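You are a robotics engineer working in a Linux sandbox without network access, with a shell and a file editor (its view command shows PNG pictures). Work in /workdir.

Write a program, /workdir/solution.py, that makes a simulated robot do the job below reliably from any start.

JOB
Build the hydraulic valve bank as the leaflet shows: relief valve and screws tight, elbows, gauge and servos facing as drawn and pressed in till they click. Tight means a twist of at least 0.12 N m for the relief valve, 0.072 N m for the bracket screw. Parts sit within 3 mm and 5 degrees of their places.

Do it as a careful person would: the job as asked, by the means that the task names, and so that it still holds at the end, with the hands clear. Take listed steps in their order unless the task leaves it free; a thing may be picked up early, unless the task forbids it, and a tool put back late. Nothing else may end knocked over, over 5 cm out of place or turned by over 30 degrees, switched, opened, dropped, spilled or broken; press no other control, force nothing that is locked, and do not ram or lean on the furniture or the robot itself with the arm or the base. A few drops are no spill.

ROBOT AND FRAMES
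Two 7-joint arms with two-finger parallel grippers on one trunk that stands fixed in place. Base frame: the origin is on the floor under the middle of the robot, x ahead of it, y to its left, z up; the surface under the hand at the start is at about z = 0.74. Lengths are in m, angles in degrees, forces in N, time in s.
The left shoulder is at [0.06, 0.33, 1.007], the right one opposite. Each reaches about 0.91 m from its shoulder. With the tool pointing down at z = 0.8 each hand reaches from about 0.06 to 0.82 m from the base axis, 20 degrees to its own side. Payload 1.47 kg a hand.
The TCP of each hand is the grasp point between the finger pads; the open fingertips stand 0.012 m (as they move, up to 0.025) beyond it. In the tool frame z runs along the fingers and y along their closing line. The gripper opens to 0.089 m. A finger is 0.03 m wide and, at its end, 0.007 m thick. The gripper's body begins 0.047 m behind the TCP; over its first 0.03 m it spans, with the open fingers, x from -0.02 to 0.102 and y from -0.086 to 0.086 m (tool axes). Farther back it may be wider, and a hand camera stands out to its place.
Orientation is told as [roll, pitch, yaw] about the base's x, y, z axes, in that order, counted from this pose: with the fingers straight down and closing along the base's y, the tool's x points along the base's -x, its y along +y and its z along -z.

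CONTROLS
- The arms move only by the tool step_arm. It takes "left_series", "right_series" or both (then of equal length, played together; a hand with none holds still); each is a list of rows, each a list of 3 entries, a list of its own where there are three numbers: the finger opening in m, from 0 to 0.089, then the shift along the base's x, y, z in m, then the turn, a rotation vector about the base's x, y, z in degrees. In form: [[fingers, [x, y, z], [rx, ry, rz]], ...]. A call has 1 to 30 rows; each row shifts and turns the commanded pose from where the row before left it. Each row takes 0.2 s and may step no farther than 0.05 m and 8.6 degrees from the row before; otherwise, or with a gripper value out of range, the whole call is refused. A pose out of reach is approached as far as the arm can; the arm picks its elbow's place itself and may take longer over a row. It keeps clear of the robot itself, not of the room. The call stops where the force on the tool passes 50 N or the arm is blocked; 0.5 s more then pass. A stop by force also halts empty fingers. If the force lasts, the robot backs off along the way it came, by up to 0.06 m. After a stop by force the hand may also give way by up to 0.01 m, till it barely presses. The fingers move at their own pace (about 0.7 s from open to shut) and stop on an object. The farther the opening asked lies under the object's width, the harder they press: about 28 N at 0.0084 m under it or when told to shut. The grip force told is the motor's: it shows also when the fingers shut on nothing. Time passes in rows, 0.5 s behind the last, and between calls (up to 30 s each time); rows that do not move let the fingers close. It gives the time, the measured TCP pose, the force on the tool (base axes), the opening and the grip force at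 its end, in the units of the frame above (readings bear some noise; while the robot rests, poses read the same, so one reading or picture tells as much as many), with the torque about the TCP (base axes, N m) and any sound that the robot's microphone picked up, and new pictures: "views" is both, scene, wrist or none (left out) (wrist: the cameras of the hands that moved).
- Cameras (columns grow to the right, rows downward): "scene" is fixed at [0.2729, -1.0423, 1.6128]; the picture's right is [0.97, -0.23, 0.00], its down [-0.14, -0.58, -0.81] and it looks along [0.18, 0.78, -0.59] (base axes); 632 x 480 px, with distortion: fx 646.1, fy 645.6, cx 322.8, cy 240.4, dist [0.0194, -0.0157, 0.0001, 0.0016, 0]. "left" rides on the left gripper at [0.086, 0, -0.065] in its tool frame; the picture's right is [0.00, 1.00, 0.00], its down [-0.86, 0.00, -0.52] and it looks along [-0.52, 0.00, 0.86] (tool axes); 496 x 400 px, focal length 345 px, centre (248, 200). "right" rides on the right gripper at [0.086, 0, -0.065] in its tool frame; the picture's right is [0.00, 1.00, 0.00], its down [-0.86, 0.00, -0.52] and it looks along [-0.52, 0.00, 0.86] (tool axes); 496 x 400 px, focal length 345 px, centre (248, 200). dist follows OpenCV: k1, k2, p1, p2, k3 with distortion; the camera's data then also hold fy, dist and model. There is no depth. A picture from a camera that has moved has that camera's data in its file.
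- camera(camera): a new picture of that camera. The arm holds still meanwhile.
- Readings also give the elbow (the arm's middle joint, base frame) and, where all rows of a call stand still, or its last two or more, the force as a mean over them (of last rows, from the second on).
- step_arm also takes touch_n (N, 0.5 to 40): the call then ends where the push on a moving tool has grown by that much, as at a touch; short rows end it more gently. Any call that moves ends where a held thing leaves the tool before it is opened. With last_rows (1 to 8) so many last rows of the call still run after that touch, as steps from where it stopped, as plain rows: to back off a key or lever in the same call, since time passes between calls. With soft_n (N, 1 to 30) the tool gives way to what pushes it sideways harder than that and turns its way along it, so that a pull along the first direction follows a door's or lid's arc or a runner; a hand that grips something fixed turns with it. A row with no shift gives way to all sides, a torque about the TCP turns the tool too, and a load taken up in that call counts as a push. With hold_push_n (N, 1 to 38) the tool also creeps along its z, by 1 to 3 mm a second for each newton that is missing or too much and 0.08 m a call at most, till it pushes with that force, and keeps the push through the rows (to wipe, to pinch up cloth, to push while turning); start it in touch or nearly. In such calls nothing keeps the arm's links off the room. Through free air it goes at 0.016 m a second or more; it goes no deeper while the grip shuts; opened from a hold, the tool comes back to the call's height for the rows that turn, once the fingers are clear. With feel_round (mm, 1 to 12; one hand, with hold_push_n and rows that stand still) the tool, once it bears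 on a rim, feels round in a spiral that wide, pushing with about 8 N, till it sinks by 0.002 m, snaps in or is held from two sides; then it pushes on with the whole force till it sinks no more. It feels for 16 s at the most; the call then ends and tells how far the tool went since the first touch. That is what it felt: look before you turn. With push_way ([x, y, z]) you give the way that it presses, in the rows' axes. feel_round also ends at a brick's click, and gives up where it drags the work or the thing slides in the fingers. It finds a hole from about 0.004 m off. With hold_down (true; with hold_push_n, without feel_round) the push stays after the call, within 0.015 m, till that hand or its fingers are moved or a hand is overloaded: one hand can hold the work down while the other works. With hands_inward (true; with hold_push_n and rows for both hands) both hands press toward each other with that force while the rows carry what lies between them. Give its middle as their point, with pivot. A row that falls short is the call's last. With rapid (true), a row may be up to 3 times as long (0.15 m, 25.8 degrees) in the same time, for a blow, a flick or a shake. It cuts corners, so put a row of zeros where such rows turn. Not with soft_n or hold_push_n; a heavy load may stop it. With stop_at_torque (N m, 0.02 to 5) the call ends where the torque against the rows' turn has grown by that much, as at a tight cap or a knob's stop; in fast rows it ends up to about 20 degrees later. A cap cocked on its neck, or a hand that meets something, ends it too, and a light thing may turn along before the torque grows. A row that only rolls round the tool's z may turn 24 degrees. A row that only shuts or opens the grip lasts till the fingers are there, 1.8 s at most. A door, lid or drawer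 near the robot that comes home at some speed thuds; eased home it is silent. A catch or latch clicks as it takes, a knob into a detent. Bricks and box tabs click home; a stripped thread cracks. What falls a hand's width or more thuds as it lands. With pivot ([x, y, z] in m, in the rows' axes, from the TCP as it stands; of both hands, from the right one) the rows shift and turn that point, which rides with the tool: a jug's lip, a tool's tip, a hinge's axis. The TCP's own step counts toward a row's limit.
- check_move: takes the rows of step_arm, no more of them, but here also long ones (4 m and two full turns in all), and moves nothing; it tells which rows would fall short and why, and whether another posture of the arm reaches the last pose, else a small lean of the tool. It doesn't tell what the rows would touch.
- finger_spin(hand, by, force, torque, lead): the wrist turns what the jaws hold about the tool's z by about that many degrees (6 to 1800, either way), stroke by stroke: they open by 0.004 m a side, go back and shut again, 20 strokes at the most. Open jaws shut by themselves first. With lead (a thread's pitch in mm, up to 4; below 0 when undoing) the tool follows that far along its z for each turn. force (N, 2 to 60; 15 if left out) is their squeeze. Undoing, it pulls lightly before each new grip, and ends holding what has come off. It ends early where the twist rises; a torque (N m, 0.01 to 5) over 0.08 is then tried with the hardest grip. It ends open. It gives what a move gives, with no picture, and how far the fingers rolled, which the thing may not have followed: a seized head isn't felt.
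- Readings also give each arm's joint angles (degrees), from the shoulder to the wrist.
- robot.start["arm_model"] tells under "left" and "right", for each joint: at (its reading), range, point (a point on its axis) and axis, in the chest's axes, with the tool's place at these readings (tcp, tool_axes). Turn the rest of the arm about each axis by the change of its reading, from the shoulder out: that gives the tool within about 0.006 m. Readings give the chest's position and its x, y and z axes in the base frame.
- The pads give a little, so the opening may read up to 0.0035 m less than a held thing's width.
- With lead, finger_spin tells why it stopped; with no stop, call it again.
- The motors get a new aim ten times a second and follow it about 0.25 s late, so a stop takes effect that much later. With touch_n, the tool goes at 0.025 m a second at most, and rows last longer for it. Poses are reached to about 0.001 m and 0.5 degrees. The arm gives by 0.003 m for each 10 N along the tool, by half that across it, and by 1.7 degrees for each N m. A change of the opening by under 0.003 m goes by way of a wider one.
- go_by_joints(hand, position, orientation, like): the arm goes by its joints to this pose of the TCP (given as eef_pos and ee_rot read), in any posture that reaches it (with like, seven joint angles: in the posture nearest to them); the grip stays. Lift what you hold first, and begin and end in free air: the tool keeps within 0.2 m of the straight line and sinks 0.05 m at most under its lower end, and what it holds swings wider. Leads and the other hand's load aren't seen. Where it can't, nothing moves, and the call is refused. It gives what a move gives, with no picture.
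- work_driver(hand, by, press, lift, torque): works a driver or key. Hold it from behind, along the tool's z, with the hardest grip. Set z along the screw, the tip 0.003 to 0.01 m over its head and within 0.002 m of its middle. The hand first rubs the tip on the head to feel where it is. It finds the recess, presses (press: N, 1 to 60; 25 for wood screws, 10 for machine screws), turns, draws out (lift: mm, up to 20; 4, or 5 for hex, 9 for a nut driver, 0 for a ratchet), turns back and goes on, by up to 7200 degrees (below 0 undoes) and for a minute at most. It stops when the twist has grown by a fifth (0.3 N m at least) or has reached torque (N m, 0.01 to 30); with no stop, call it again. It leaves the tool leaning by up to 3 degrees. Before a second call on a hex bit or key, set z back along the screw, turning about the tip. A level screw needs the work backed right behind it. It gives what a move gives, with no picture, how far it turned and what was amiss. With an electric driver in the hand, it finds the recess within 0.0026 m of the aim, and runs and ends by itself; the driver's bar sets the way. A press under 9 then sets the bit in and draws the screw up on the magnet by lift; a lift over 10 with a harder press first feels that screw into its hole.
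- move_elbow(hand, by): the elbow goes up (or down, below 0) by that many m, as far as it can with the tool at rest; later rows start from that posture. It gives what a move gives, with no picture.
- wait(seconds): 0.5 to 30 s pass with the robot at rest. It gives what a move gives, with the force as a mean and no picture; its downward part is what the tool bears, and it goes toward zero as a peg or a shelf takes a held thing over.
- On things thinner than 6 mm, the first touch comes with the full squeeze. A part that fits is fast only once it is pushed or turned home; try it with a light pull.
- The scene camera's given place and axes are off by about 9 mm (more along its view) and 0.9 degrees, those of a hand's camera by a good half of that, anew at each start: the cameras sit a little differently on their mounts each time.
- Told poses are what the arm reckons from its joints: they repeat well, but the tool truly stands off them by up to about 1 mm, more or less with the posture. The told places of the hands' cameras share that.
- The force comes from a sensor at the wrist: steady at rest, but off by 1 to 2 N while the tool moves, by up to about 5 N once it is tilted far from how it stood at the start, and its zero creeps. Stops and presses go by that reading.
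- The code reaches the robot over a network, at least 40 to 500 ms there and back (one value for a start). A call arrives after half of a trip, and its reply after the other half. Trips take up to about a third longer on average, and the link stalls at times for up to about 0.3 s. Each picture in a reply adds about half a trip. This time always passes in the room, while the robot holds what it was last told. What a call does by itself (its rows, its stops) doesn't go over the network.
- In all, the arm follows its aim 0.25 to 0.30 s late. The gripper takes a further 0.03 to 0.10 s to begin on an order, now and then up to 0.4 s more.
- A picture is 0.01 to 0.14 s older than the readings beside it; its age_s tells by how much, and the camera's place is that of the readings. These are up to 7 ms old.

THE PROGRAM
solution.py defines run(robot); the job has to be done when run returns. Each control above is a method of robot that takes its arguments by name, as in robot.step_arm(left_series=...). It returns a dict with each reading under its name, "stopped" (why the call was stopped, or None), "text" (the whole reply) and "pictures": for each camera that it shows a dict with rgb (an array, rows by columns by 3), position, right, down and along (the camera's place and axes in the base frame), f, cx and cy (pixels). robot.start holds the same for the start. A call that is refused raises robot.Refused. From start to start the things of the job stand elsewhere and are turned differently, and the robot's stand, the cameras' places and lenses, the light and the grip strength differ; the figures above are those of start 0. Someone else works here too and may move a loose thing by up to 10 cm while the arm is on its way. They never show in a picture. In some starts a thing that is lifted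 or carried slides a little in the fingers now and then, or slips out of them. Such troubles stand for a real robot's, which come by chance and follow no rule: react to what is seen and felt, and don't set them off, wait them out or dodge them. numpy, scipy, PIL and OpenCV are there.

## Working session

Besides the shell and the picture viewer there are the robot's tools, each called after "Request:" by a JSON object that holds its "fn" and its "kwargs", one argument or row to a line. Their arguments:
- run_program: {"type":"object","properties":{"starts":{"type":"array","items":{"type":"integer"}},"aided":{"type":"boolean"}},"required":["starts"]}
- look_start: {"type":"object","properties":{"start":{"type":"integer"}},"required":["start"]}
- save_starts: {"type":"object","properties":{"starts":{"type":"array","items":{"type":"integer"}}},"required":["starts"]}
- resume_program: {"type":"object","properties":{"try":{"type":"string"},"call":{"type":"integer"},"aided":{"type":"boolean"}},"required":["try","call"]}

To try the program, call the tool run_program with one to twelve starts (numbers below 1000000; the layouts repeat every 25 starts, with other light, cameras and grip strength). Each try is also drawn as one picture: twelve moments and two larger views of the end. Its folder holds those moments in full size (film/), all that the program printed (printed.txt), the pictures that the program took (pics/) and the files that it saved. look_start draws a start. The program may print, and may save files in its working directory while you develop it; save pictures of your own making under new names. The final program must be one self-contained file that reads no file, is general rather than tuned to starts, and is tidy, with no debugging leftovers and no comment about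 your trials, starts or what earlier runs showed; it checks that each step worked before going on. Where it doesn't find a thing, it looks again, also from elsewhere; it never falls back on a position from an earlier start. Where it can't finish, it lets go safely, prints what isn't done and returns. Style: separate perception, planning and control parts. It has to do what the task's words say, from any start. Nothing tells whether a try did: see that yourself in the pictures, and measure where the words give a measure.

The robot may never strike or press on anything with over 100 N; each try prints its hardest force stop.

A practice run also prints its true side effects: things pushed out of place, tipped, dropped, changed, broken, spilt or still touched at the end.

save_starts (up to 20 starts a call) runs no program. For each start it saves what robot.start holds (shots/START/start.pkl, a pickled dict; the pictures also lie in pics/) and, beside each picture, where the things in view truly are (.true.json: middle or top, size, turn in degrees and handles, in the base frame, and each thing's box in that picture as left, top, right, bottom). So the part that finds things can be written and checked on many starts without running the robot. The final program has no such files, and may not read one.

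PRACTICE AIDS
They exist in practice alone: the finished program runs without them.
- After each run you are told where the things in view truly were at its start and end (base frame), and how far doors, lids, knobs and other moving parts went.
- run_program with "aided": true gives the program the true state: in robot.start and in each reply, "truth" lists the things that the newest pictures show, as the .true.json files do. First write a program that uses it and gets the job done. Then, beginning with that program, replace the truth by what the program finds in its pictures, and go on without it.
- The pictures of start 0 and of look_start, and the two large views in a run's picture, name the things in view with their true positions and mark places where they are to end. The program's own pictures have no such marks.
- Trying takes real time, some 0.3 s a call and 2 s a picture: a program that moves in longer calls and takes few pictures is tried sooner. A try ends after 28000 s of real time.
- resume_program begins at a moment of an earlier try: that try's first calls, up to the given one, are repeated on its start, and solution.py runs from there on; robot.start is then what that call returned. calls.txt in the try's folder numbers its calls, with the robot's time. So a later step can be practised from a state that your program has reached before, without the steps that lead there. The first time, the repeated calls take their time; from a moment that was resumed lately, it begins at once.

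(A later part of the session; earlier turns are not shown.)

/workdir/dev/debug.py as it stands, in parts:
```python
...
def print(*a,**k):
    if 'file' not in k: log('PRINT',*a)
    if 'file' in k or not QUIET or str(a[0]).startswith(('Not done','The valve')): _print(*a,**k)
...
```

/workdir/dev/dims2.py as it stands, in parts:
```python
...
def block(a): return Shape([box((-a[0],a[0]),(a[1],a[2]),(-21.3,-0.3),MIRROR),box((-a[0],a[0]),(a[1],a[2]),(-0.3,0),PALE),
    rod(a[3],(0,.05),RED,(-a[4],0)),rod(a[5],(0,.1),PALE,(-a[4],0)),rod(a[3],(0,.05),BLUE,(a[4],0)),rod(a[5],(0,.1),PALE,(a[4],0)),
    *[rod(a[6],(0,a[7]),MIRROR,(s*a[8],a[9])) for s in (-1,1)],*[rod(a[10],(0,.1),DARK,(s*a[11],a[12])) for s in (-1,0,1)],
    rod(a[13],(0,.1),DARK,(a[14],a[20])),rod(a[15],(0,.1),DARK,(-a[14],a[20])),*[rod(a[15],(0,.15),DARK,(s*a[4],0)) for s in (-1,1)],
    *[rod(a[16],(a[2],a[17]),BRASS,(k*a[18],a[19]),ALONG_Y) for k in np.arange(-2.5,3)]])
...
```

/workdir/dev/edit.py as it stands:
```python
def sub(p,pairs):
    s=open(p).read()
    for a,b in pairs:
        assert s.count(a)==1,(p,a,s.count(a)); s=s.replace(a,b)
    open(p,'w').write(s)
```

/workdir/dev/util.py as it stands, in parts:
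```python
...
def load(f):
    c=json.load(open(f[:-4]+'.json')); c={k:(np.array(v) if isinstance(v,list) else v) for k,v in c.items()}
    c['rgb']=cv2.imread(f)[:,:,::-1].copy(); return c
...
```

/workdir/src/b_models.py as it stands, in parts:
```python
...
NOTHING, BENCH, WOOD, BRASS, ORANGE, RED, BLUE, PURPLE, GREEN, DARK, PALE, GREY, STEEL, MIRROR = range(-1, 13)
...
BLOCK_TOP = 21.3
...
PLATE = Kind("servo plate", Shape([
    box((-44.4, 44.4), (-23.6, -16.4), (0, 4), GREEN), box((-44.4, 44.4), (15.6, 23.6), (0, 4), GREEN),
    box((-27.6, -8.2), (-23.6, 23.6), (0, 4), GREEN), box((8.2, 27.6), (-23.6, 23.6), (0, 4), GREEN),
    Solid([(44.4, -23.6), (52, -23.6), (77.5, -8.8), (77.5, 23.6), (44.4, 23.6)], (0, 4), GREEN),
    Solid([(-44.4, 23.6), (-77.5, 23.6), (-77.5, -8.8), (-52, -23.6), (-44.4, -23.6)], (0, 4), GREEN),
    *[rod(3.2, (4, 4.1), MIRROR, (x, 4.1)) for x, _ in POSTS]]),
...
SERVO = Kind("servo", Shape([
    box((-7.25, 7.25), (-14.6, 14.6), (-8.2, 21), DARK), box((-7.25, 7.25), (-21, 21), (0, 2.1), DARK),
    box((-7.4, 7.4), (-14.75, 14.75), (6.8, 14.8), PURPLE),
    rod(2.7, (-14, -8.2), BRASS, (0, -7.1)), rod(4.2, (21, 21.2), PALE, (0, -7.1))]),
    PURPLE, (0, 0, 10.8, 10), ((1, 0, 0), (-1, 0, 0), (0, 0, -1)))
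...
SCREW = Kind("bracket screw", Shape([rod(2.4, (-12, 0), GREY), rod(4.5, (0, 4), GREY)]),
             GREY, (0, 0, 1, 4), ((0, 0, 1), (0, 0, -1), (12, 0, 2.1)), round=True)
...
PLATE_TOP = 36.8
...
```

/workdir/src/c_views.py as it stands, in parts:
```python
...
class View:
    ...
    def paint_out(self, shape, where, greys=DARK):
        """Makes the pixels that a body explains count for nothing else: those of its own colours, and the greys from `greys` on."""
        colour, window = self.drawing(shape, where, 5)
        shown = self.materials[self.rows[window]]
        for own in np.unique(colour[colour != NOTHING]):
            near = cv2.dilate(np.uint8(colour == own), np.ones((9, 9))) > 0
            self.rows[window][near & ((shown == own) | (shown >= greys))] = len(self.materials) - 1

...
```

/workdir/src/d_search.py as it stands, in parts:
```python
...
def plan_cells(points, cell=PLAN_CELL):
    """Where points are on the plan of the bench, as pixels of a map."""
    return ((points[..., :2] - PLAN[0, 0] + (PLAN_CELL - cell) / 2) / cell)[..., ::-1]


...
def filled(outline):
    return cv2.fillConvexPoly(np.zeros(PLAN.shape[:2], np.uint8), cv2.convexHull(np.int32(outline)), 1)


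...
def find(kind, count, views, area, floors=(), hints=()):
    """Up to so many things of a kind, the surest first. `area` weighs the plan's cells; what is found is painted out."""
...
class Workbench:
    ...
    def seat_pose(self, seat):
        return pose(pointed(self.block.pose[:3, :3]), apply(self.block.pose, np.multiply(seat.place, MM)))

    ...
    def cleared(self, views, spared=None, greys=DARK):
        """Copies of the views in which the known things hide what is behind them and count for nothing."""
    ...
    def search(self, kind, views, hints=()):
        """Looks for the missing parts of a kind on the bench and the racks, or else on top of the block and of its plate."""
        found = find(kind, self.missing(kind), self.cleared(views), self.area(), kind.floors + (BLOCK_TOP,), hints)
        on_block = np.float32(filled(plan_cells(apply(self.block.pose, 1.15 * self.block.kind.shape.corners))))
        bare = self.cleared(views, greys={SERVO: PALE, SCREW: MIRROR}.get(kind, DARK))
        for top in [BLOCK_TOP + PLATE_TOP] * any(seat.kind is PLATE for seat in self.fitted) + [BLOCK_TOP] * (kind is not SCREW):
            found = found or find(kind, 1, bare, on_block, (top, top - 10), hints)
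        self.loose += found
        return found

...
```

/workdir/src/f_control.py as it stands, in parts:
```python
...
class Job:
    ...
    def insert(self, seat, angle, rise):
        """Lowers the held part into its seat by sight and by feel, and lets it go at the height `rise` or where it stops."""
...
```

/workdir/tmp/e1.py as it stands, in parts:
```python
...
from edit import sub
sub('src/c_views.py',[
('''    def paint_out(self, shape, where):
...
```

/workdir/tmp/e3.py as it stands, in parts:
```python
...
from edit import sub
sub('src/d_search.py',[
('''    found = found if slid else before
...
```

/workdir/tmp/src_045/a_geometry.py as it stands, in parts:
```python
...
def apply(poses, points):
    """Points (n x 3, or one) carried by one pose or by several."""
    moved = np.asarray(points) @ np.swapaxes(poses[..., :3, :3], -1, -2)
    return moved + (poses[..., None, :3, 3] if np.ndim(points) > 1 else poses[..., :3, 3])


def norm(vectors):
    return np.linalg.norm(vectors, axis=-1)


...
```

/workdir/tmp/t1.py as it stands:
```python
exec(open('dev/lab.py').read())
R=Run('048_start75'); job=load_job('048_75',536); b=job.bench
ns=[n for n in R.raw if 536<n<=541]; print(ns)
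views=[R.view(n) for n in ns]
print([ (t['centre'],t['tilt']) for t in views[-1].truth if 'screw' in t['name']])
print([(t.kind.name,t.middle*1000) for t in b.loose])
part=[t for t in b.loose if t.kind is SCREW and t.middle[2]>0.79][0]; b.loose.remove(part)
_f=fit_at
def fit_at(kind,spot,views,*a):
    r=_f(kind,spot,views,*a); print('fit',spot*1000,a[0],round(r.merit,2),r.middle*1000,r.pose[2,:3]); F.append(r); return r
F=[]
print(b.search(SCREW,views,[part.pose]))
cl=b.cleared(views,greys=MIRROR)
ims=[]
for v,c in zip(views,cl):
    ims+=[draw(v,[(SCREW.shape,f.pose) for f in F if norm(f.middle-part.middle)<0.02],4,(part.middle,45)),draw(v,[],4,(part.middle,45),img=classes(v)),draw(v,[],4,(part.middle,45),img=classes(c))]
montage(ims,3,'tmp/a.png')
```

View /workdir/tmp/a.png

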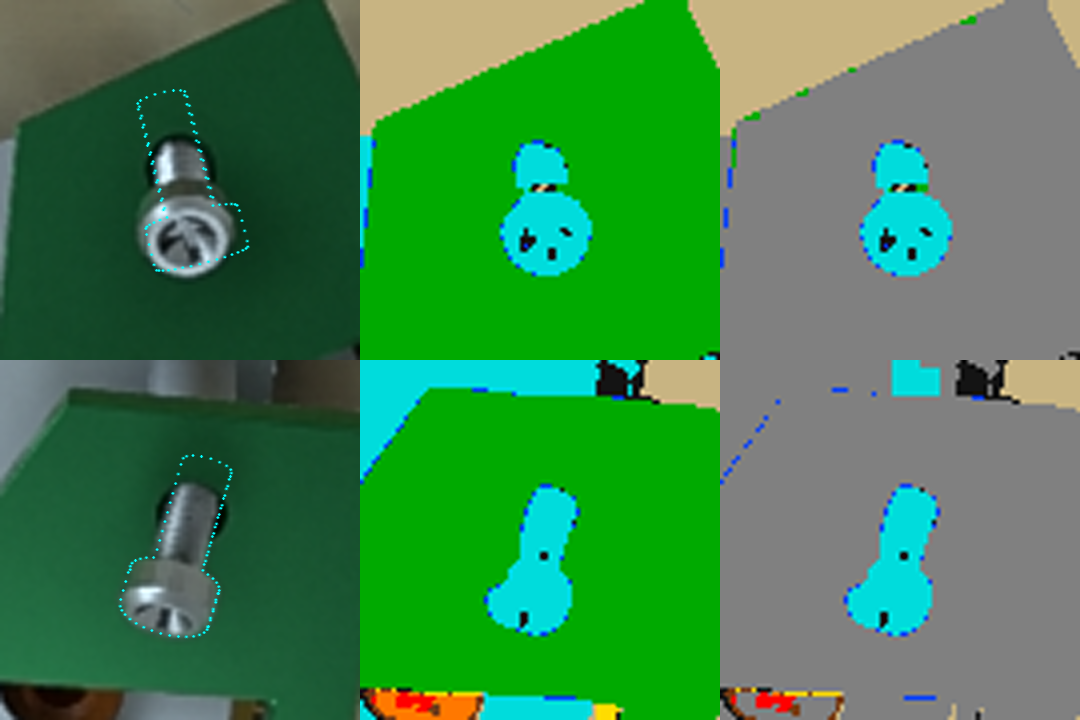

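```bash
cd /workdir && cat > tmp/e.py <<'EOF'
import sys; sys.path.insert(0,'dev')
from edit import sub
s=open('src/d_search.py').read()
a=s.index("        on_block = np.float32(filled("); b=s.index("        self.loose += found\n")
s=s[:a]+'''        tops = [(BLOCK_TOP, apply(self.block.pose, 1.15 * self.block.kind.shape.corners))] * (kind is not SCREW)  # grey on grey is not seen
        tops += [(BLOCK_TOP + PLATE_TOP, apply(self.seat_pose(seat), 0.9 * PLATE.shape.corners)) for seat in self.fitted if seat.kind is PLATE]
        bare = self.cleared(views, greys={SERVO: PALE, SCREW: MIRROR}.get(kind, DARK))
        for top, corners in tops:
            found = found or find(kind, 1, bare, np.float32(filled(plan_cells(corners))), (top, top - 10), hints)
'''+s[b:]
open('src/d_search.py','w').write(s)
sub('src/c_views.py',[("(shown >= greys))]","(shown >= (DARK if own == GREY else greys)))]")])
EOF
python tmp/e.py; python tmp/t1.py | tail -9 | cut -c1-150; W=190 bash dev/lg.sh 048_82 900 1130 "travel|park|moved| off |step t3|step t4|valve block" | cut -c1-170
```

```text
fit [588.   52.  811.1] (58.099999999999994, 48.099999999999994) 0.74 [589.75  53.97 801.88] [0.98 0.   0.17]
fit [580.  -28.  811.1] (58.099999999999994, 48.099999999999994) 0.36 [580.41 -40.45 801.94] [ 0.99 -0.    0.17]
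fit [560.   24.  811.1] (58.099999999999994, 48.099999999999994) 0.52 [557.33  24.97 804.91] [0.56 0.12 0.82]
fit [558.   -2.  811.1] (58.099999999999994, 48.099999999999994) 0.4 [546.65  -6.89 801.95] [0.99 0.   0.17]
fit [596.   34.  811.1] (58.099999999999994, 48.099999999999994) 0.72 [589.66  52.83 799.79] [0.98 0.04 0.17]
[Thing(kind=Kind(name='bracket screw', shape=<__main__.Shape object at 0x7ff9c9c323f0>, colour=10, mark=(0, 0, 1, 4), rests=((0, 0, 1), (0, 0, -1), (1
       [ 0.17,  0.26, -0.95,  0.05],
       [ 0.98,  0.  ,  0.17,  0.8 ],
       [ 0.  ,  0.  ,  0.  ,  1.  ]]), merit=np.float64(0.7368367880515226), support=np.float64(13.41532506782205), sure=False, failures=0)]
1442.3 #901 STROKE resists 0.085 False (31, 0.794, -96.0)
1444.0 #902 . step t3 [578.6 -36.2 823.4] f [-0.4 0.1 0.9] tz-0.02 gap15.5 g0.5 j7 134.1 stopped in row 5: TOUCH
1449.9 #904 . step {'sat': np.float64(0.07833333333333334)} [578.1 -36.2 823.4] f [0.1 0. 0.1] tz-0.02 gap8.9 g22.7 j7 94.0 
1457.8 #910 STROKE resists 0.078 False (29, 0.794, -96.0)
1459.5 #911 . step t3 [578.7 -35.5 823. ] f [-0.5 0.2 0.9] tz-0.02 gap15.8 g0.3 j7 133.3 stopped in row 5: TOUCH
1462.8 #913 . step {'sat': np.float64(0.07166666666666667)} [578.6 -35.7 823. ] f [-0.5 0. 0.2] tz-0.04 gap8.9 g22.0 j7 115.3 stopped in row 8: the torque grew by the amo
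1470.6 #919 STROKE resists 0.072 True (28, 0.794, -96.0)
1472.2 #920 check bracket screw 2
1472.2 #921 ~ seated 192 (v921) bracket screw m0.67 [578.8 -35.2 797.1] yaw-95.7 up[0 0 100] e[-0.2 0.8 -0.9] tyaw-68.0 tilt0
1472.2 #921 = find_placed 0.1318 
1472.2 #921 fill servo 3
1472.2 #921 examine servo m0.80 [471. -26.3 747.6] yaw1.7 up[-100 0 0] e[-0.4 -0.6 0.6] tyaw174.0 tilt90
1479.9 #928 = search (servo m0.91 [471.1 -25.5 746.9] yaw107.3 up[-100 0 0] e[-0.3 0.2 -0.1] tyaw174.0 tilt90) 
1479.9 #928 fetch servo m0.91 [471.1 -25.5 746.9] yaw107.3 up[-100 0 0] e[-0.3 0.2 -0.1] tyaw174.0 tilt90 servo 3
1479.9 #928 = grasp (left [486.4 -26.8 770.5] tilt25 q[38 27 2 122 -55 18 86], hold w29 slant115 [-23.8 0. 14.9]) [6s]
1486.7 #931 ~ follow 194 (v931) servo m0.87 [471.7 -26.5 746.9] yaw53.2 up[-100 0 0] e[0.3 -0.8 -0.1] tyaw174.0 tilt90
1490.0 #932 . step t6 [486.3 -28.3 786.2] f [-0.2 0. 0.5] tz-0.02 gap36.0 g0.1 j7 84.3 
1492.3 #933 . step t4 [487.1 -27.2 770. ] f [-0.1 0.2 0.4] tz-0.03 gap36.0 g0.0 j7 87.4 
1493.1 #934 . step t4 [487.1 -27.7 770.8] f [0. -0.1 0.2] tz0.0 gap36.0 g0.0 j7 86.6 
1494.2 #935 = squaring 0 
1495.8 #937 ~ follow 195 (v937) servo m0.90 [471.8 -26.6 791.3] yaw18.9 up[-100 1 2] e[0.3 -0.9 -0.7] tyaw55.0 tilt90
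1495.8 #937 HELD kept [-100 0 0] e[0.4 -0.6 -0.4] tyaw55.0 tilt90
1495.8 #937 = seating None 
1495.8 #937 lay_down servo 3
1495.8 #937 = laying [463.4 13.4 747.4] up[-100 0 0] 
1505.1 #941 . step t4 [455.7 -0.4 776.9] f [-0.3 0.2 -0.1] tz0.01 gap30.0 g23.0 j7 -115.9 
1506.9 #942 . step t2.5 [455.4 -0.2 770.8] f [0.1 0.3 0.4] tz0.0 gap30.0 g22.8 j7 -116.4 stopped in row 6: TOUCH
1509.4 #944 examine servo m0.00 [463.4 13.4 747.4] yaw-120.0 up[-100 0 0] e[-13.4 36.2 -44.6] tyaw55.0 tilt90
1516.2 #949 = search (servo m0.87 [463.8 14. 746.1] yaw13.2 up[-100 0 0] e[-1. -0.2 -0.9] tyaw59.0 tilt90) 
1516.2 #949 fetch servo m0.87 [463.8 14. 746.1] yaw13.2 up[-100 0 0] e[-1. -0.2 -0.9] tyaw59.0 tilt90 servo 3
1516.2 #949 = grasp (left [448.9 -11.8 766.7] tilt65 q[56 55 9 84 -56 95 149], hold w29 slant25 [-6.2 0. 35.7]) 
1524.7 #955 ~ follow 197 (v955) servo m0.81 [464.5 14.8 746.3] yaw20.8 up[-100 0 -1] e[-0.3 0.7 -0.7] tyaw59.0 tilt90
1527.8 #956 . step t6 [449.6 -11.2 781.9] f [-0.1 0. 0.2] tz-0.03 gap36.0 g0.0 j7 148.2 
1530.1 #957 . step t4 [449.4 -11.3 767.3] f [-0.2 -0.2 0.4] tz-0.03 gap36.0 g0.0 j7 149.0 
1531.1 #958 = squaring 0 
1532.7 #960 ~ follow 198 (v960) servo m0.32 [464. 15.5 791.6] yaw-73.6 up[-100 0 0] e[0.2 3.4 11.6] tyaw-114.0 tilt60
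1532.7 #960 HELD kept [-100 0 0] e[0.3 3.3 11.3] tyaw-114.0 tilt60
1532.7 #960 = seating (0, 0) 
1532.7 #960 insert servo 3 0 0
1537.8 #964 ~ follow 199 (v964) servo m0.37 [577.3 -4.8 842.9] yaw-95.3 up[-1 0 100] e[-0.7 10.2 -1.5] tyaw-93.0 tilt30
1537.8 #964 HELD kept [0 0 100] e[-0.7 10.2 -3.4] tyaw-93.0 tilt30
1540.6 #965 . step t4 [579.4 17.1 845.4] f [-0.3 0.2 0.2] tz0.02 gap30.0 g23.4 j7 87.3 
1540.6 #966 ~ follow 201 (v966) servo m0.35 [577.4 -3.9 817.4] yaw-95.3 up[-1 0 100] e[0.4 11. -2. ] tyaw-93.0 tilt30
1540.6 #966 HELD kept [0 0 100] e[0.5 11. -4.1] tyaw-93.0 tilt30
1542.4 #967 . step t4 [578.2 16.1 840.3] f [0. 0.2 0. ] tz0.0 gap30.0 g22.8 j7 87.4 
1542.4 #968 ~ follow 203 (v968) servo m0.47 [576. -5. 812.5] yaw-95.3 up[-1 -1 100] e[0. 11. -1.9] tyaw-92.0 tilt30
1542.4 #968 HELD kept [0 -1 100] e[0.1 11.1 -4.2] tyaw-92.0 tilt30
1544.1 #969 . step t4 [579.1 16.8 837.3] f [-0.3 0.2 0.4] tz0.01 gap30.0 g22.8 j7 85.8 
1544.9 #970 . step t4 [579.2 16.5 837.6] f [-0.3 -0.2 0.9] tz-0.01 gap30.0 g22.7 j7 87.0 
1546.1 #971 . step t3 [579.5 16.7 837.6] f [0.1 -0.1 0.8] tz0.0 gap30.0 g23.0 j7 87.0 stopped in row 3: TOUCH
1547.5 #972 . step t3 [579.6 16.7 837.6] f [0. 0.2 1.1] tz0.0 gap30.0 g23.2 j7 87.0 stopped in row 4: TOUCH
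1548.3 #973 . step t4 [579.5 17. 839.5] f [-0.2 0.3 -0.1] tz0.01 gap30.0 g22.9 j7 87.2 
1549.8 #974 . step t3 [579.9 16.8 837.6] f [-0.1 0.1 0.9] tz0.02 gap30.0 g22.8 j7 87.0 stopped in row 4: TOUCH
1551.0 #975 . step t3 [580.1 16.8 837.6] f [-0.2 -0.1 1. ] tz0.02 gap30.0 g22.7 j7 87.0 stopped in row 3: TOUCH
1551.9 #976 . step t4 [578.1 18.2 839.2] f [-0.3 0.1 0. ] tz0.0 gap30.0 g22.8 j7 86.6 
1553.4 #977 . step t3 [578.6 18. 837.6] f [-0.2 0.1 0.9] tz0.02 gap30.0 g22.7 j7 86.4 stopped in row 5: TOUCH
1554.7 #978 . step t3 [578.7 17.9 837.5] f [-0.2 0.1 1. ] tz0.02 gap30.0 g22.6 j7 86.4 stopped in row 3: TOUCH
1555.5 #979 . step t4 [577.4 16.1 839.3] f [-0.2 0.5 0.2] tz0.0 gap30.0 g22.6 j7 87.4 
1556.8 #980 . step t3 [577.7 16. 837.5] f [-0.1 0.2 0.7] tz0.0 gap30.0 g23.0 j7 87.2 stopped in row 4: TOUCH
1558.0 #981 . step t3 [577.8 16. 837.4] f [-0.2 0.1 1.1] tz0.01 gap30.0 g22.5 j7 87.2 stopped in row 3: TOUCH
1558.9 #982 . step t4 [580. 18. 839.2] f [-0.3 0. 0.1] tz0.0 gap30.0 g23.2 j7 86.5 
1560.4 #983 . step t3 [580.2 17.9 837.5] f [-0.3 0.1 1.2] tz0.0 gap30.0 g22.7 j7 86.3 stopped in row 5: TOUCH
1561.7 #984 . step t3 [580. 18. 837.5] f [0.1 0.1 1.2] tz0.01 gap30.0 g23.0 j7 86.2 stopped in row 4: TOUCH
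1562.6 #985 . step t4 [576.4 16.1 838.9] f [-0.3 0.1 0.1] tz0.0 gap30.0 g22.9 j7 86.6 
1564.1 #986 . step t3 [577.4 16.4 837.6] f [0. 0.1 1. ] tz0.01 gap30.0 g22.9 j7 86.4 stopped in row 5: TOUCH
1565.5 #987 . step t3 [577.5 16.4 837.6] f [-0.1 0.2 1.5] tz0.0 gap30.0 g23.0 j7 86.4 stopped in row 4: TOUCH
1566.3 #988 . step t4 [579.2 15.6 839.4] f [0. 0. 0.1] tz-0.01 gap30.0 g22.2 j7 87.1 
1567.8 #989 . step t3 [579.3 15.6 837.4] f [-0.1 -0.1 1.1] tz0.0 gap30.0 g23.1 j7 86.8 stopped in row 4: TOUCH
1569.0 #990 . step t3 [579.5 15.6 837.3] f [-0.1 -0.1 1.2] tz0.0 gap30.0 g23.4 j7 86.8 stopped in row 3: TOUCH
1569.9 #991 . step t4 [581.3 16.5 838.9] f [0. 0. 0.] tz0.0 gap30.0 g23.3 j7 86.9 
1571.3 #992 . step t3 [581.4 16.7 837.4] f [0. -0.1 0.8] tz0.02 gap30.0 g23.0 j7 86.8 stopped in row 4: TOUCH
1572.7 #993 . step t3 [581.6 16.7 837.5] f [-0.1 -0.1 1. ] tz0.01 gap30.0 g22.9 j7 86.7 stopped in row 4: TOUCH
1573.5 #994 . step t4 [577.3 19.3 839.1] f [-0.2 0.1 0.3] tz0.0 gap30.0 g23.7 j7 87.0 
1574.9 #995 . step t3 [577.8 19.4 837.6] f [0.1 0. 1. ] tz0.0 gap30.0 g22.7 j7 86.8 stopped in row 4: TOUCH
1576.3 #996 . step t3 [578. 19.5 837.5] f [-0.2 0.1 1.2] tz0.02 gap30.0 g22.9 j7 86.8 stopped in row 4: TOUCH
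1577.1 #997 . step t4 [576.8 16.2 839.2] f [-0.2 0.2 0.1] tz0.0 gap30.0 g23.0 j7 86.3 
1578.6 #998 . step t3 [577. 15.7 837.1] f [0. 0.1 0.9] tz0.01 gap30.0 g23.2 j7 86.1 stopped in row 5: TOUCH
1580.0 #999 . step t3 [577.1 15.7 837.1] f [-0.3 0.2 1.4] tz0.0 gap30.0 g23.1 j7 86.1 stopped in row 4: TOUCH
1580.8 #1000 . step t4 [580. 15.3 839.1] f [0. 0. 0.] tz-0.01 gap30.0 g22.9 j7 87.3 
1582.2 #1001 . step t3 [580.4 15.4 837.5] f [0.1 0. 0.8] tz0.01 gap30.0 g23.1 j7 87.2 stopped in row 4: TOUCH
1583.6 #1002 . step t3 [580.6 15.4 837.5] f [0. 0.1 1. ] tz0.01 gap30.0 g22.9 j7 87.1 stopped in row 4: TOUCH
1584.4 #1003 . step t4 [579.6 18.8 839. ] f [-0.2 0.1 -0.1] tz0.0 gap30.0 g22.7 j7 87.2 
1585.9 #1004 . step t3 [579.8 18.9 837.4] f [-0.2 0.2 0.6] tz0.02 gap30.0 g22.8 j7 86.6 stopped in row 4: TOUCH
1587.1 #1005 . step t3 [580. 18.8 837.4] f [-0.1 0.1 0.8] tz0.01 gap30.0 g22.7 j7 86.6 stopped in row 3: TOUCH
1588.0 #1006 . step t4 [575.3 17.1 839.1] f [-0.4 0.3 0. ] tz0.01 gap30.0 g23.1 j7 86.6 
1589.5 #1007 . step t3 [576.1 17.3 837.3] f [-0.2 0. 1. ] tz0.01 gap30.0 g22.4 j7 86.3 stopped in row 5: TOUCH
1590.9 #1008 . step t3 [576.3 17.4 837.1] f [-0.1 0.4 1. ] tz-0.01 gap30.0 g23.5 j7 86.0 stopped in row 4: TOUCH
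1591.7 #1009 . step t4 [578.8 14. 839.1] f [-0.3 0.3 0.1] tz0.0 gap30.0 g22.7 j7 87.4 
1593.1 #1010 . step t3 [579.4 14. 837.6] f [0. 0.2 0.9] tz0.02 gap30.0 g22.6 j7 87.2 stopped in row 4: TOUCH
1594.5 #1011 . step t3 [579.5 14. 837.6] f [0. 0.3 1.3] tz0.01 gap30.0 g22.9 j7 87.2 stopped in row 4: TOUCH
1595.3 #1012 . step t4 [580.8 18.1 839.2] f [-0.3 0.1 0.2] tz0.01 gap30.0 g23.0 j7 87.0 
1596.8 #1013 . step t3 [581. 18. 837.3] f [-0.1 0.2 0.8] tz0.01 gap30.0 g23.0 j7 86.7 stopped in row 4: TOUCH
1598.0 #1014 . step t3 [581.3 17.9 837.2] f [0. 0. 0.9] tz0.02 gap30.0 g22.7 j7 86.7 stopped in row 3: TOUCH
1598.9 #1015 . step t4 [575.5 18.4 839.1] f [-0.2 0.3 0. ] tz0.0 gap30.0 g22.7 j7 86.7 
1600.4 #1016 . step t3 [576.1 18.6 837.6] f [-0.1 0.2 0.8] tz0.01 gap30.0 g22.5 j7 86.5 stopped in row 5: TOUCH
1601.6 #1017 . step t3 [576.3 18.6 837.6] f [0. -0.1 1. ] tz0.01 gap30.0 g23.0 j7 86.5 stopped in row 3: TOUCH
1602.7 #1018 . step t4 [577.7 14.8 839.1] f [-0.1 -0.2 0.1] tz-0.01 gap30.0 g22.9 j7 86.8 
1604.2 #1019 . step t3 [578.1 14.5 837.1] f [0. 0. 1.1] tz0.02 gap30.0 g23.2 j7 86.5 stopped in row 5: TOUCH
1605.6 #1020 . step t3 [578.3 14.5 837. ] f [-0.1 -0.1 1.4] tz0.01 gap30.0 g22.9 j7 86.5 stopped in row 4: TOUCH
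1606.6 #1021 PRINT servo 3: the servo 3 did not go in
1606.6 #1021 = seating (0, 0) 
1606.6 #1021 insert servo 3 0 0
1607.7 #1023 ~ follow 205 (v1023) servo m0.36 [576.7 -4.5 843.1] yaw-95.4 up[-1 0 100] e[-0.3 11.5 -2.3] tyaw-93.0 tilt31
1607.7 #1023 HELD kept [0 0 100] e[-0.3 11.5 -4.5] tyaw-93.0 tilt31
1610.5 #1024 . step t4 [579.1 16.9 845.1] f [-0.3 0. 0. ] tz0.01 gap30.0 g23.1 j7 87.4 
1610.5 #1025 ~ follow 207 (v1025) servo m0.39 [576.8 -3.5 817.7] yaw-95.6 up[0 0 100] e[-0.2 11.5 -1.7] tyaw-93.0 tilt30
1610.5 #1025 HELD kept [-1 0 100] e[0. 10.9 -4.5] tyaw-93.0 tilt30
1612.3 #1026 . step t4 [579.3 16.3 840.2] f [-0.3 0.2 0.3] tz0.01 gap30.0 g22.7 j7 87.0 
1612.3 #1027 ~ follow 209 (v1027) servo m0.43 [577.5 -5. 812.7] yaw-94.9 up[1 0 100] e[-0.5 11. -1.7] tyaw-92.0 tilt31
1612.3 #1027 HELD kept [0 0 100] e[-0.6 11.1 -4.2] tyaw-92.0 tilt31
1613.9 #1028 . step t4 [579.6 16.2 838.1] f [-0.1 0.1 0.3] tz-0.01 gap30.0 g22.9 j7 86.5 
1614.8 #1029 . step t4 [579.6 17. 837.9] f [-0.1 0.1 0.1] tz-0.01 gap30.0 g23.0 j7 86.9 
1616.0 #1030 . step t3 [579.7 17. 837.6] f [0.2 -0.1 0.9] tz0.01 gap30.0 g23.1 j7 86.9 stopped in row 3: TOUCH
1617.4 #1031 . step t3 [579.4 17.3 837.4] f [-0.1 0.4 1.2] tz-0.01 gap30.0 g23.2 j7 86.5 stopped in row 4: TOUCH
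1618.2 #1032 . step t4 [580.5 15.9 839.4] f [0. 0.2 0. ] tz-0.01 gap30.0 g23.0 j7 87.1 
1619.7 #1033 . step t3 [580.5 16.1 837. ] f [0.3 -0.1 0.9] tz-0.01 gap30.0 g23.1 j7 86.9 stopped in row 5: TOUCH
1621.1 #1034 . step t3 [580.6 16.2 837. ] f [0. 0.1 1.2] tz0.0 gap30.0 g22.8 j7 86.9 stopped in row 4: TOUCH
1621.9 #1035 . step t4 [578.4 18. 839. ] f [0.1 0.2 0. ] tz-0.02 gap30.0 g22.9 j7 86.6 
1623.2 #1036 . step t3 [578.2 18. 837.3] f [0. 0.2 0.8] tz0.0 gap30.0 g22.7 j7 86.4 stopped in row 3: TOUCH
1624.6 #1037 . step t3 [578.3 18.1 837.3] f [0. 0.3 1.1] tz-0.01 gap30.0 g23.1 j7 86.4 stopped in row 4: TOUCH
1625.4 #1038 . step t4 [578. 15.2 839. ] f [0. 0.1 0. ] tz-0.01 gap30.0 g23.2 j7 86.9 
1626.9 #1039 . step t3 [578.3 15.1 837.4] f [0.1 0.2 0.8] tz0.0 gap30.0 g23.1 j7 86.7 stopped in row 5: TOUCH
1628.1 #1040 . step t3 [578.3 15.1 837.3] f [0.2 0.1 1. ] tz0.0 gap30.0 g22.9 j7 86.7 stopped in row 3: TOUCH
1629.0 #1041 . step t4 [579.7 17.3 839.1] f [-0.2 0.2 -0.2] tz0.0 gap30.0 g22.9 j7 86.7 
1630.6 #1042 . step t3 [579.8 17.2 837.3] f [0.1 0.2 0.9] tz0.01 gap30.0 g22.8 j7 86.8 stopped in row 5: TOUCH
1631.8 #1043 . step t3 [579.9 17.2 837.3] f [0.1 -0.1 0.9] tz0.0 gap30.0 g23.1 j7 86.8 stopped in row 3: TOUCH
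1632.7 #1044 . step t4 [577.2 16.5 839. ] f [0.1 0.2 -0.1] tz-0.02 gap30.0 g22.9 j7 86.7 
1634.1 #1045 . step t3 [577.8 16.6 837.4] f [0.1 0.1 0.6] tz0.0 gap30.0 g23.0 j7 86.5 stopped in row 4: TOUCH
1635.5 #1046 . step t3 [577.6 16.8 837.2] f [0.2 0.3 1.1] tz-0.01 gap30.0 g23.2 j7 86.1 stopped in row 4: TOUCH
1636.3 #1047 . step t4 [579.6 15.1 838.2] f [-0.1 0.2 0. ] tz-0.01 gap30.0 g23.2 j7 87.5 
1637.6 #1048 . step t3 [579.9 15.3 837.5] f [0.1 0.2 0.5] tz0.01 gap30.0 g22.5 j7 87.4 stopped in row 3: TOUCH
1639.0 #1049 . step t3 [580.1 15.4 837.5] f [0.1 0.2 0.8] tz0.01 gap30.0 g23.0 j7 87.4 stopped in row 4: TOUCH
1639.8 #1050 . step t4 [580.8 16.5 839.1] f [0. 0.3 -0.2] tz-0.01 gap30.0 g23.0 j7 87.1 
1641.2 #1051 . step t3 [581.3 16.2 837.4] f [0.1 0.1 0.8] tz0.01 gap30.0 g22.8 j7 87.0 stopped in row 4: TOUCH
1642.6 #1052 . step t3 [581.5 16.2 837.4] f [0.1 0.1 1.2] tz0.0 gap30.0 g23.3 j7 86.9 stopped in row 4: TOUCH
1643.4 #1053 . step t4 [577.7 19. 839. ] f [0.1 0.3 -0.1] tz-0.01 gap30.0 g22.9 j7 86.4 
1644.9 #1054 . step t3 [578.3 18.9 836.9] f [0.2 -0.1 0.8] tz-0.01 gap30.0 g22.2 j7 86.2 stopped in row 5: TOUCH
1646.1 #1055 . step t3 [578.4 18.9 836.9] f [0.2 -0.1 0.8] tz0.0 gap30.0 g23.3 j7 86.2 stopped in row 3: TOUCH
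1647.0 #1056 . step t4 [576.9 15.6 838.7] f [-0.2 0.6 -0.1] tz0.0 gap30.0 g23.1 j7 87.0 
1648.4 #1057 . step t3 [576.9 15.3 837.3] f [0.2 0.3 0.8] tz0.01 gap30.0 g23.3 j7 86.8 stopped in row 4: TOUCH
1649.8 #1058 . step t3 [577.1 15.3 837.2] f [0.1 0.3 1.1] tz-0.01 gap30.0 g23.3 j7 86.8 stopped in row 4: TOUCH
1650.6 #1059 . step t4 [580.7 15.2 838.2] f [0.2 0.3 -0.4] tz-0.02 gap30.0 g23.2 j7 87.4 
1652.1 #1060 . step t3 [581. 14.9 837.2] f [0. 0.2 0.9] tz0.01 gap30.0 g23.2 j7 87.2 stopped in row 4: TOUCH
1653.3 #1061 . step t3 [581. 14.9 837.1] f [-0.1 0.3 1.1] tz0.0 gap30.0 g22.9 j7 87.2 stopped in row 3: TOUCH
1654.2 #1062 . step t4 [579.1 19.5 839. ] f [-0.2 0.2 -0.1] tz0.01 gap30.0 g23.1 j7 86.4 
1655.7 #1063 . step t3 [579.3 19.2 837.1] f [0. 0.1 0.9] tz0.0 gap30.0 g22.7 j7 86.2 stopped in row 5: TOUCH
1657.0 #1064 . step t3 [579.4 19.3 837. ] f [0.1 0. 1. ] tz0.0 gap30.0 g22.9 j7 86.2 stopped in row 3: TOUCH
1657.8 #1065 . step t4 [576.2 16.5 838.9] f [0. 0.2 -0.2] tz0.0 gap30.0 g23.2 j7 86.7 
1659.3 #1066 . step t3 [576.5 16.5 837.1] f [0.2 0. 1.1] tz0.0 gap30.0 g22.4 j7 86.8 stopped in row 5: TOUCH
1660.5 #1067 . step t3 [576.6 16.6 837.1] f [0.1 0. 1. ] tz0.0 gap30.0 g22.7 j7 86.8 stopped in row 3: TOUCH
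1661.4 #1068 . step t4 [579.7 13.9 839. ] f [0. 0.3 0. ] tz-0.02 gap30.0 g22.6 j7 87.0 
1662.9 #1069 . step t3 [580.4 13.8 836.8] f [0.1 -0.1 1.1] tz0.01 gap30.0 g23.0 j7 86.8 stopped in row 5: TOUCH
1664.2 #1070 . step t3 [580.6 13.8 836.8] f [-0.1 -0.1 1.2] tz0.01 gap30.0 g23.5 j7 86.8 stopped in row 3: TOUCH
1665.0 #1071 . step t4 [580.7 18. 838.6] f [-0.1 0. 0.2] tz0.0 gap30.0 g22.9 j7 86.5 
1666.4 #1072 . step t3 [581. 18. 837.1] f [-0.1 -0.1 0.9] tz0.02 gap30.0 g23.1 j7 86.4 stopped in row 4: TOUCH
1667.8 #1073 . step t3 [580.7 18.3 837. ] f [-0.1 0.3 1. ] tz-0.01 gap30.0 g22.6 j7 86.0 stopped in row 4: TOUCH
1668.6 #1074 . step t4 [576.7 17.3 838.6] f [0. 0. 0.] tz-0.01 gap30.0 g23.2 j7 87.2 
1670.0 #1075 . step t3 [576.9 17. 837.6] f [0.2 0.2 0.9] tz0.0 gap30.0 g23.0 j7 87.1 stopped in row 4: TOUCH
1671.4 #1076 . step t3 [577.1 17. 837.5] f [0.1 0.4 1.1] tz-0.01 gap30.0 g23.0 j7 87.1 stopped in row 4: TOUCH
1672.4 #1077 . step t4 [578.1 14.7 839. ] f [-0.2 0.2 0. ] tz0.01 gap30.0 g22.8 j7 86.8 
1673.7 #1078 . step t3 [578.1 14.2 837.1] f [-0.1 0. 0.5] tz0.02 gap30.0 g23.4 j7 86.7 stopped in row 4: TOUCH
1674.9 #1079 . step t3 [578.3 14.3 837.1] f [0.2 0. 1.1] tz0.0 gap30.0 g22.8 j7 86.6 stopped in row 3: TOUCH
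1676.0 #1080 PRINT servo 3: the servo 3 did not go in
1676.0 #1080 lay_down servo 3
1676.0 #1080 = laying [463.4 -77.4 747.4] up[-100 0 0] 
1685.8 #1085 . step t4 [449. -52.2 784.4] f [0. 0.4 0.6] tz-0.02 gap30.0 g22.8 j7 -13.2 stopped in row 6: TOUCH
1688.3 #1087 examine servo m0.00 [463.4 -77.4 747.4] yaw120.0 up[-100 0 0] e[-116.4 -58.2 -70.6] tyaw-92.0 tilt31
1698.1 #1095 = search (servo m0.84 [464.8 -78.5 747.1] yaw-68.2 up[-100 0 0] e[-0.9 -0.3 0. ] tyaw-136.0 tilt90) 
1698.1 #1095 fetch servo m0.84 [464.8 -78.5 747.1] yaw-68.2 up[-100 0 0] e[-0.9 -0.3 0. ] tyaw-136.0 tilt90 servo 3
1698.1 #1095 = grasp (left [451.3 -52.6 765.3] tilt65 q[17 53 14 134 -31 -64 -14], hold w29 slant25 [-4.2 0. 34.2]) 
1708.0 #1101 ~ follow 213 (v1101) servo m0.81 [464.7 -79.2 747.2] yaw-103.3 up[-100 0 0] e[-0.9 -1. 0.1] tyaw-136.0 tilt90
1711.1 #1102 . step t6 [451.4 -53.5 781.7] f [0. 0.1 0.8] tz0.0 gap36.0 g0.1 j7 -13.2 
1713.5 #1103 . step t4 [451.7 -53.4 766.2] f [0. 0.3 0.9] tz0.0 gap36.0 g0.1 j7 -14.1 
1714.4 #1104 . step t4 [450.8 -53.3 765. ] f [-0.2 0.2 0.6] tz0.01 gap36.0 g0.0 j7 -14.2 
1715.4 #1105 = squaring 0 
1717.1 #1107 ~ follow 214 (v1107) servo m0.81 [463.8 -78.5 794.1] yaw-179.8 up[-100 1 0] e[-0.9 -0.3 1.2] tyaw10.0 tilt90
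1717.1 #1107 HELD kept [-100 1 0] e[-0.5 -1. -1.1] tyaw10.0 tilt90
1717.1 #1107 = seating (0, 0.0015) 
1717.1 #1107 insert servo 3 0 0.0015
1724.3 #1112 ~ follow 215 (v1112) servo m0.81 [577.8 -4.8 841.4] yaw-95.2 up[1 0 100] e[-0.2 -0.8 -1. ] tyaw-96.0 tilt0
1724.3 #1112 HELD kept [0 1 100] e[-0.2 -0.9 -1. ] tyaw-96.0 tilt0
1727.1 #1113 . step t4 [578. 13.5 844.4] f [-0.2 0.1 0.4] tz0.0 gap30.0 g23.2 j7 87.4 
1727.1 #1114 ~ follow 217 (v1114) servo m0.82 [576.1 -4.4 815. ] yaw-95.8 up[1 -1 100] e[-0.9 -0.4 -1.4] tyaw-96.0 tilt1
1727.1 #1114 HELD kept [0 0 100] e[-0.9 -0.4 -1.3] tyaw-96.0 tilt1
1728.9 #1115 . step t4 [578.8 13.4 839. ] f [-0.3 0.2 0.1] tz0.01 gap30.0 g22.9 j7 87.1 
1728.9 #1116 ~ follow 219 (v1116) servo m0.77 [577.4 -4.6 809.6] yaw-95.3 up[1 0 100] e[-0.6 -0.5 -0.8] tyaw-96.0 tilt0
1728.9 #1116 HELD kept [0 0 100] e[-0.8 -0.6 -0.7] tyaw-96.0 tilt0
1730.4 #1117 . step t4 [579. 13.7 836.8] f [-0.1 0.1 0.2] tz-0.01 gap30.0 g22.8 j7 87.9 
1731.2 #1118 . step t4 [579.1 12.2 836.9] f [0.1 0.1 0.1] tz-0.01 gap30.0 g22.6 j7 87.4 
1732.6 #1119 . step t3 [579.4 12.4 834. ] f [-0.4 0.1 0.5] tz0.0 gap30.0 g22.6 j7 87.2 stopped in row 4: TOUCH
1733.9 #1120 . step t3 [579.2 12.6 833.8] f [-0.7 0.4 0.6] tz0.0 gap30.0 g23.0 j7 87.2 stopped in row 3: TOUCH
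1734.7 #1121 . step t4 [580.3 13.6 836.9] f [0. -0.1 0.1] tz0.0 gap30.0 g23.3 j7 87.1 
1736.2 #1122 . step t3 [580. 13.4 834.4] f [-0.5 0. 0.5] tz-0.01 gap30.0 g22.4 j7 86.9 stopped in row 4: TOUCH
1737.2 #1123 . step t3 [580.1 13.3 834.5] f [-0.4 -0.1 0.4] tz-0.01 gap30.0 g22.9 j7 86.9 stopped in row 2: TOUCH
1738.0 #1124 . step t4 [578. 14.4 836.6] f [-0.6 -0.1 0.2] tz0.0 gap30.0 g23.1 j7 86.8 
1739.8 #1125 . step t3 [579.1 13.4 833. ] f [-0.4 -0.6 -0.1] tz0.02 gap30.0 g23.0 j7 86.7 stopped in row 6: TOUCH
1741.2 #1126 . step t3 [578.9 13.4 828.2] f [-0.3 -2.6 1.2] tz0.03 gap30.0 g22.7 j7 86.1 
1743.7 #1128 check servo 3
1743.7 #1129 ~ seated 222 (v1129) servo m0.78 [577.2 -4.6 798.5] yaw-96.4 up[0 0 100] e[-0.8 -0.6 -0.9] tyaw-96.0 tilt0
1743.7 #1129 = find_placed 0.9215 
1743.7 #1129 fasten servo 3 0
1743.7 #1129 = last_grip (left [577.2 -4.6 825.3] tilt0 q[29 37 5 89 -3 54 119], hold w29 slant0 [0. -0. 26.8], 0) 
```

```bash
cd /workdir && cat > tmp/held2.py <<'EOF'
import pickle,numpy as np
np.set_printoptions(precision=2,suppress=True)
O=pickle.load(open('tmp/held0.pkl','rb'))+pickle.load(open('tmp/held1.pkl','rb'))
for k in sorted({o['kind'] for o in O}):
    z=np.array([o['merit'] for o in O if o['kind']==k and np.linalg.norm(o['e'])<4.5]); print(k,len(z),np.percentile(z,[0,1,3,10,50]))
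seen=set()
for o in O:
    if (np.linalg.norm(o['e'])>4.5 and o['kind']!='servo plate') or o['merit']<0.45:
        key=(o['run'],o['kind'],o['n']//30)
        if key not in seen: print(o['run'],o['n'],o['kind'],np.round(o['e'],1),round(o['merit'],2))
        seen.add(key)
EOF
python tmp/held2.py
```

```text
blue elbow 176 [0.42 0.49 0.5  0.55 0.69]
bracket screw 130 [0.63 0.68 0.7  0.74 0.82]
coupling 357 [0.02 0.1  0.22 0.3  0.46]
gauge 115 [0.3  0.46 0.64 0.69 0.83]
red elbow 145 [0.5  0.55 0.64 0.7  0.78]
relief valve 125 [0.52 0.59 0.7  0.87 0.91]
servo 374 [0.5  0.64 0.71 0.78 0.86]
servo plate 104 [0.6  0.65 0.78 0.95 0.97]
spool 367 [0.62 0.67 0.75 0.79 0.83]
045_start18 218 coupling [ 0.1  1.  -0.6] 0.4
045_start18 258 coupling [-0.3 -0.4 -0.3] 0.4
045_start18 321 blue elbow [-0.6  1.3 -0.3] 0.42
045_start18 463 red elbow [ 5.  -5.7  1.1] 0.45
045_start21 219 coupling [ 0.7  1.9 -0.6] 0.32
045_start21 243 coupling [ 0.5 -0.3 -1.1] 0.42
045_start21 274 coupling [ 0.8 -0.4  1.1] 0.34
045_start21 922 servo [0.4 1.9 5. ] 0.91
045_start25 212 coupling [-0.5 -1.  -0.6] 0.4
045_start25 254 coupling [ 0.4  0.9 -1. ] 0.4
045_start33 229 coupling [-0.2  0.6  0.2] 0.32
045_start33 256 coupling [-0.1  0.7 -0.1] 0.3
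045_start33 274 coupling [-0.1  0.2 -0.9] 0.43
045_start44 276 coupling [ 1.1  0.8 -0. ] 0.44
045_start44 328 coupling [ 0.6  0.3 -1.5] 0.4
046_start50 297 coupling [ 0.6  2.5 -1. ] 0.03
046_start50 302 coupling [ 1.8 -1.5 -2.5] 0.03
046_start50 331 coupling [ 0.2 -0.8 -0.6] 0.38
046_start56 238 coupling [-0.3  0.2 -2.3] 0.38
046_start56 240 coupling [ 0.8  1.2 -1.8] 0.25
046_start65 218 coupling [-0.3 -0.3  0. ] 0.42
046_start65 258 coupling [-0.1  0.  -0.6] 0.44
046_start65 534 gauge [-2.6  3.5 -0.3] 0.3
046_start69 224 coupling [0.4 0.2 0.1] 0.4
046_start69 281 coupling [-0.   0.1 -1.4] 0.37
046_start73 221 coupling [ 1. -1. -1.] 0.31
046_start73 264 coupling [ 1.2 -0.9 -0.2] 0.32
048_start75 235 coupling [-0.9  0.2 -0.6] 0.44
048_start75 241 coupling [-0.1 -0.7 -1.4] 0.45
048_start77 262 coupling [ 0.1 -0.1 -0.4] 0.33
048_start77 280 coupling [ 0.2  0.1 -1.3] 0.45
048_start80 227 coupling [-0.1 -0.9 -1.3] 0.36
048_start80 250 coupling [-1.7  1.3 -1.4] 0.37
048_start80 279 coupling [-1.1  0.7 -0.8] 0.38
048_start83 252 coupling [ 0.4 -1.2 -0.1] 0.44
048_start83 274 coupling [ 0.1  0.  -0.4] 0.34
048_start83 493 red elbow [  2.  -14.7  -0. ] 0.43
048_start86 230 coupling [ 0.  -0.6 -0.9] 0.42
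048_start86 254 coupling [-0.4 -1.7 -1.1] 0.4
048_start86 274 coupling [ 0.6 -0.9 -0.4] 0.42
045_start20 281 coupling [0.3 0.4 0.2] 0.43
045_start20 323 coupling [ 0.3  0.4 -0.4] 0.42
045_start22 259 coupling [ 0.1  1.  -0.2] 0.38
045_start22 281 coupling [ 1.3  0.2 -0.2] 0.44
045_start22 317 coupling [ 0.3 -1.3 -0.6] 0.36
045_start26 231 coupling [ 0.2 -0.1 -0.1] 0.37
045_start26 289 coupling [ 0.4  0.2 -0.8] 0.44
045_start26 686 bracket screw [ 0.6 -0.8 -6.5] 0.88
045_start42 248 coupling [ 1.3 -0.8  0.1] 0.4
045_start48 251 coupling [ 0.2 -0.2 -0.8] 0.44
045_start48 287 coupling [ 0.7  0.6 -0.7] 0.41
046_start54 310 coupling [ 1.3 -0.2 -0.5] 0.26
046_start54 331 coupling [2.  0.1 0.4] 0.34
046_start62 218 coupling [ 0.  -0.6 -0.9] 0.41
046_start62 254 coupling [-0.4  0.  -1.9] 0.28
046_start67 224 coupling [-1.4 -0.7 -0.7] 0.4
046_start67 249 coupling [ 0.3  0.1 -0.3] 0.35
046_start72 226 coupling [ 0.7 -0.2 -0.9] 0.36
046_start72 257 coupling [ 0.  -0.3 -0.4] 0.44
046_start72 280 coupling [ 0.4  0.4 -0.9] 0.21
046_start74 217 coupling [0.6 0.1 0. ] 0.37
048_start76 227 coupling [-0.2 -0.1 -1.4] 0.45
048_start76 251 coupling [ 0.1  0.2 -1.2] 0.38
048_start76 270 coupling [ 0.8 -0.2 -0.4] 0.42
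048_start78 245 coupling [ 0.3  0.1 -0.9] 0.33
048_start78 272 coupling [-0.4  0.3 -0.5] 0.39
048_start82 299 coupling [-0.2 -0.1 -0.9] 0.4
048_start82 301 coupling [-0.1  0.1 -0.8] 0.36
048_start82 960 servo [ 0.3  3.3 11.3] 0.32
048_start82 1023 servo [-0.4 11.5 -4.5] 0.36
048_start85 255 coupling [ 0.7 -1.1 -0.3] 0.39
048_start99 271 coupling [-0.1  0.7 -0.2] 0.4
048_start99 365 blue elbow [-1.8  0.6 -4.4] 0.63
```

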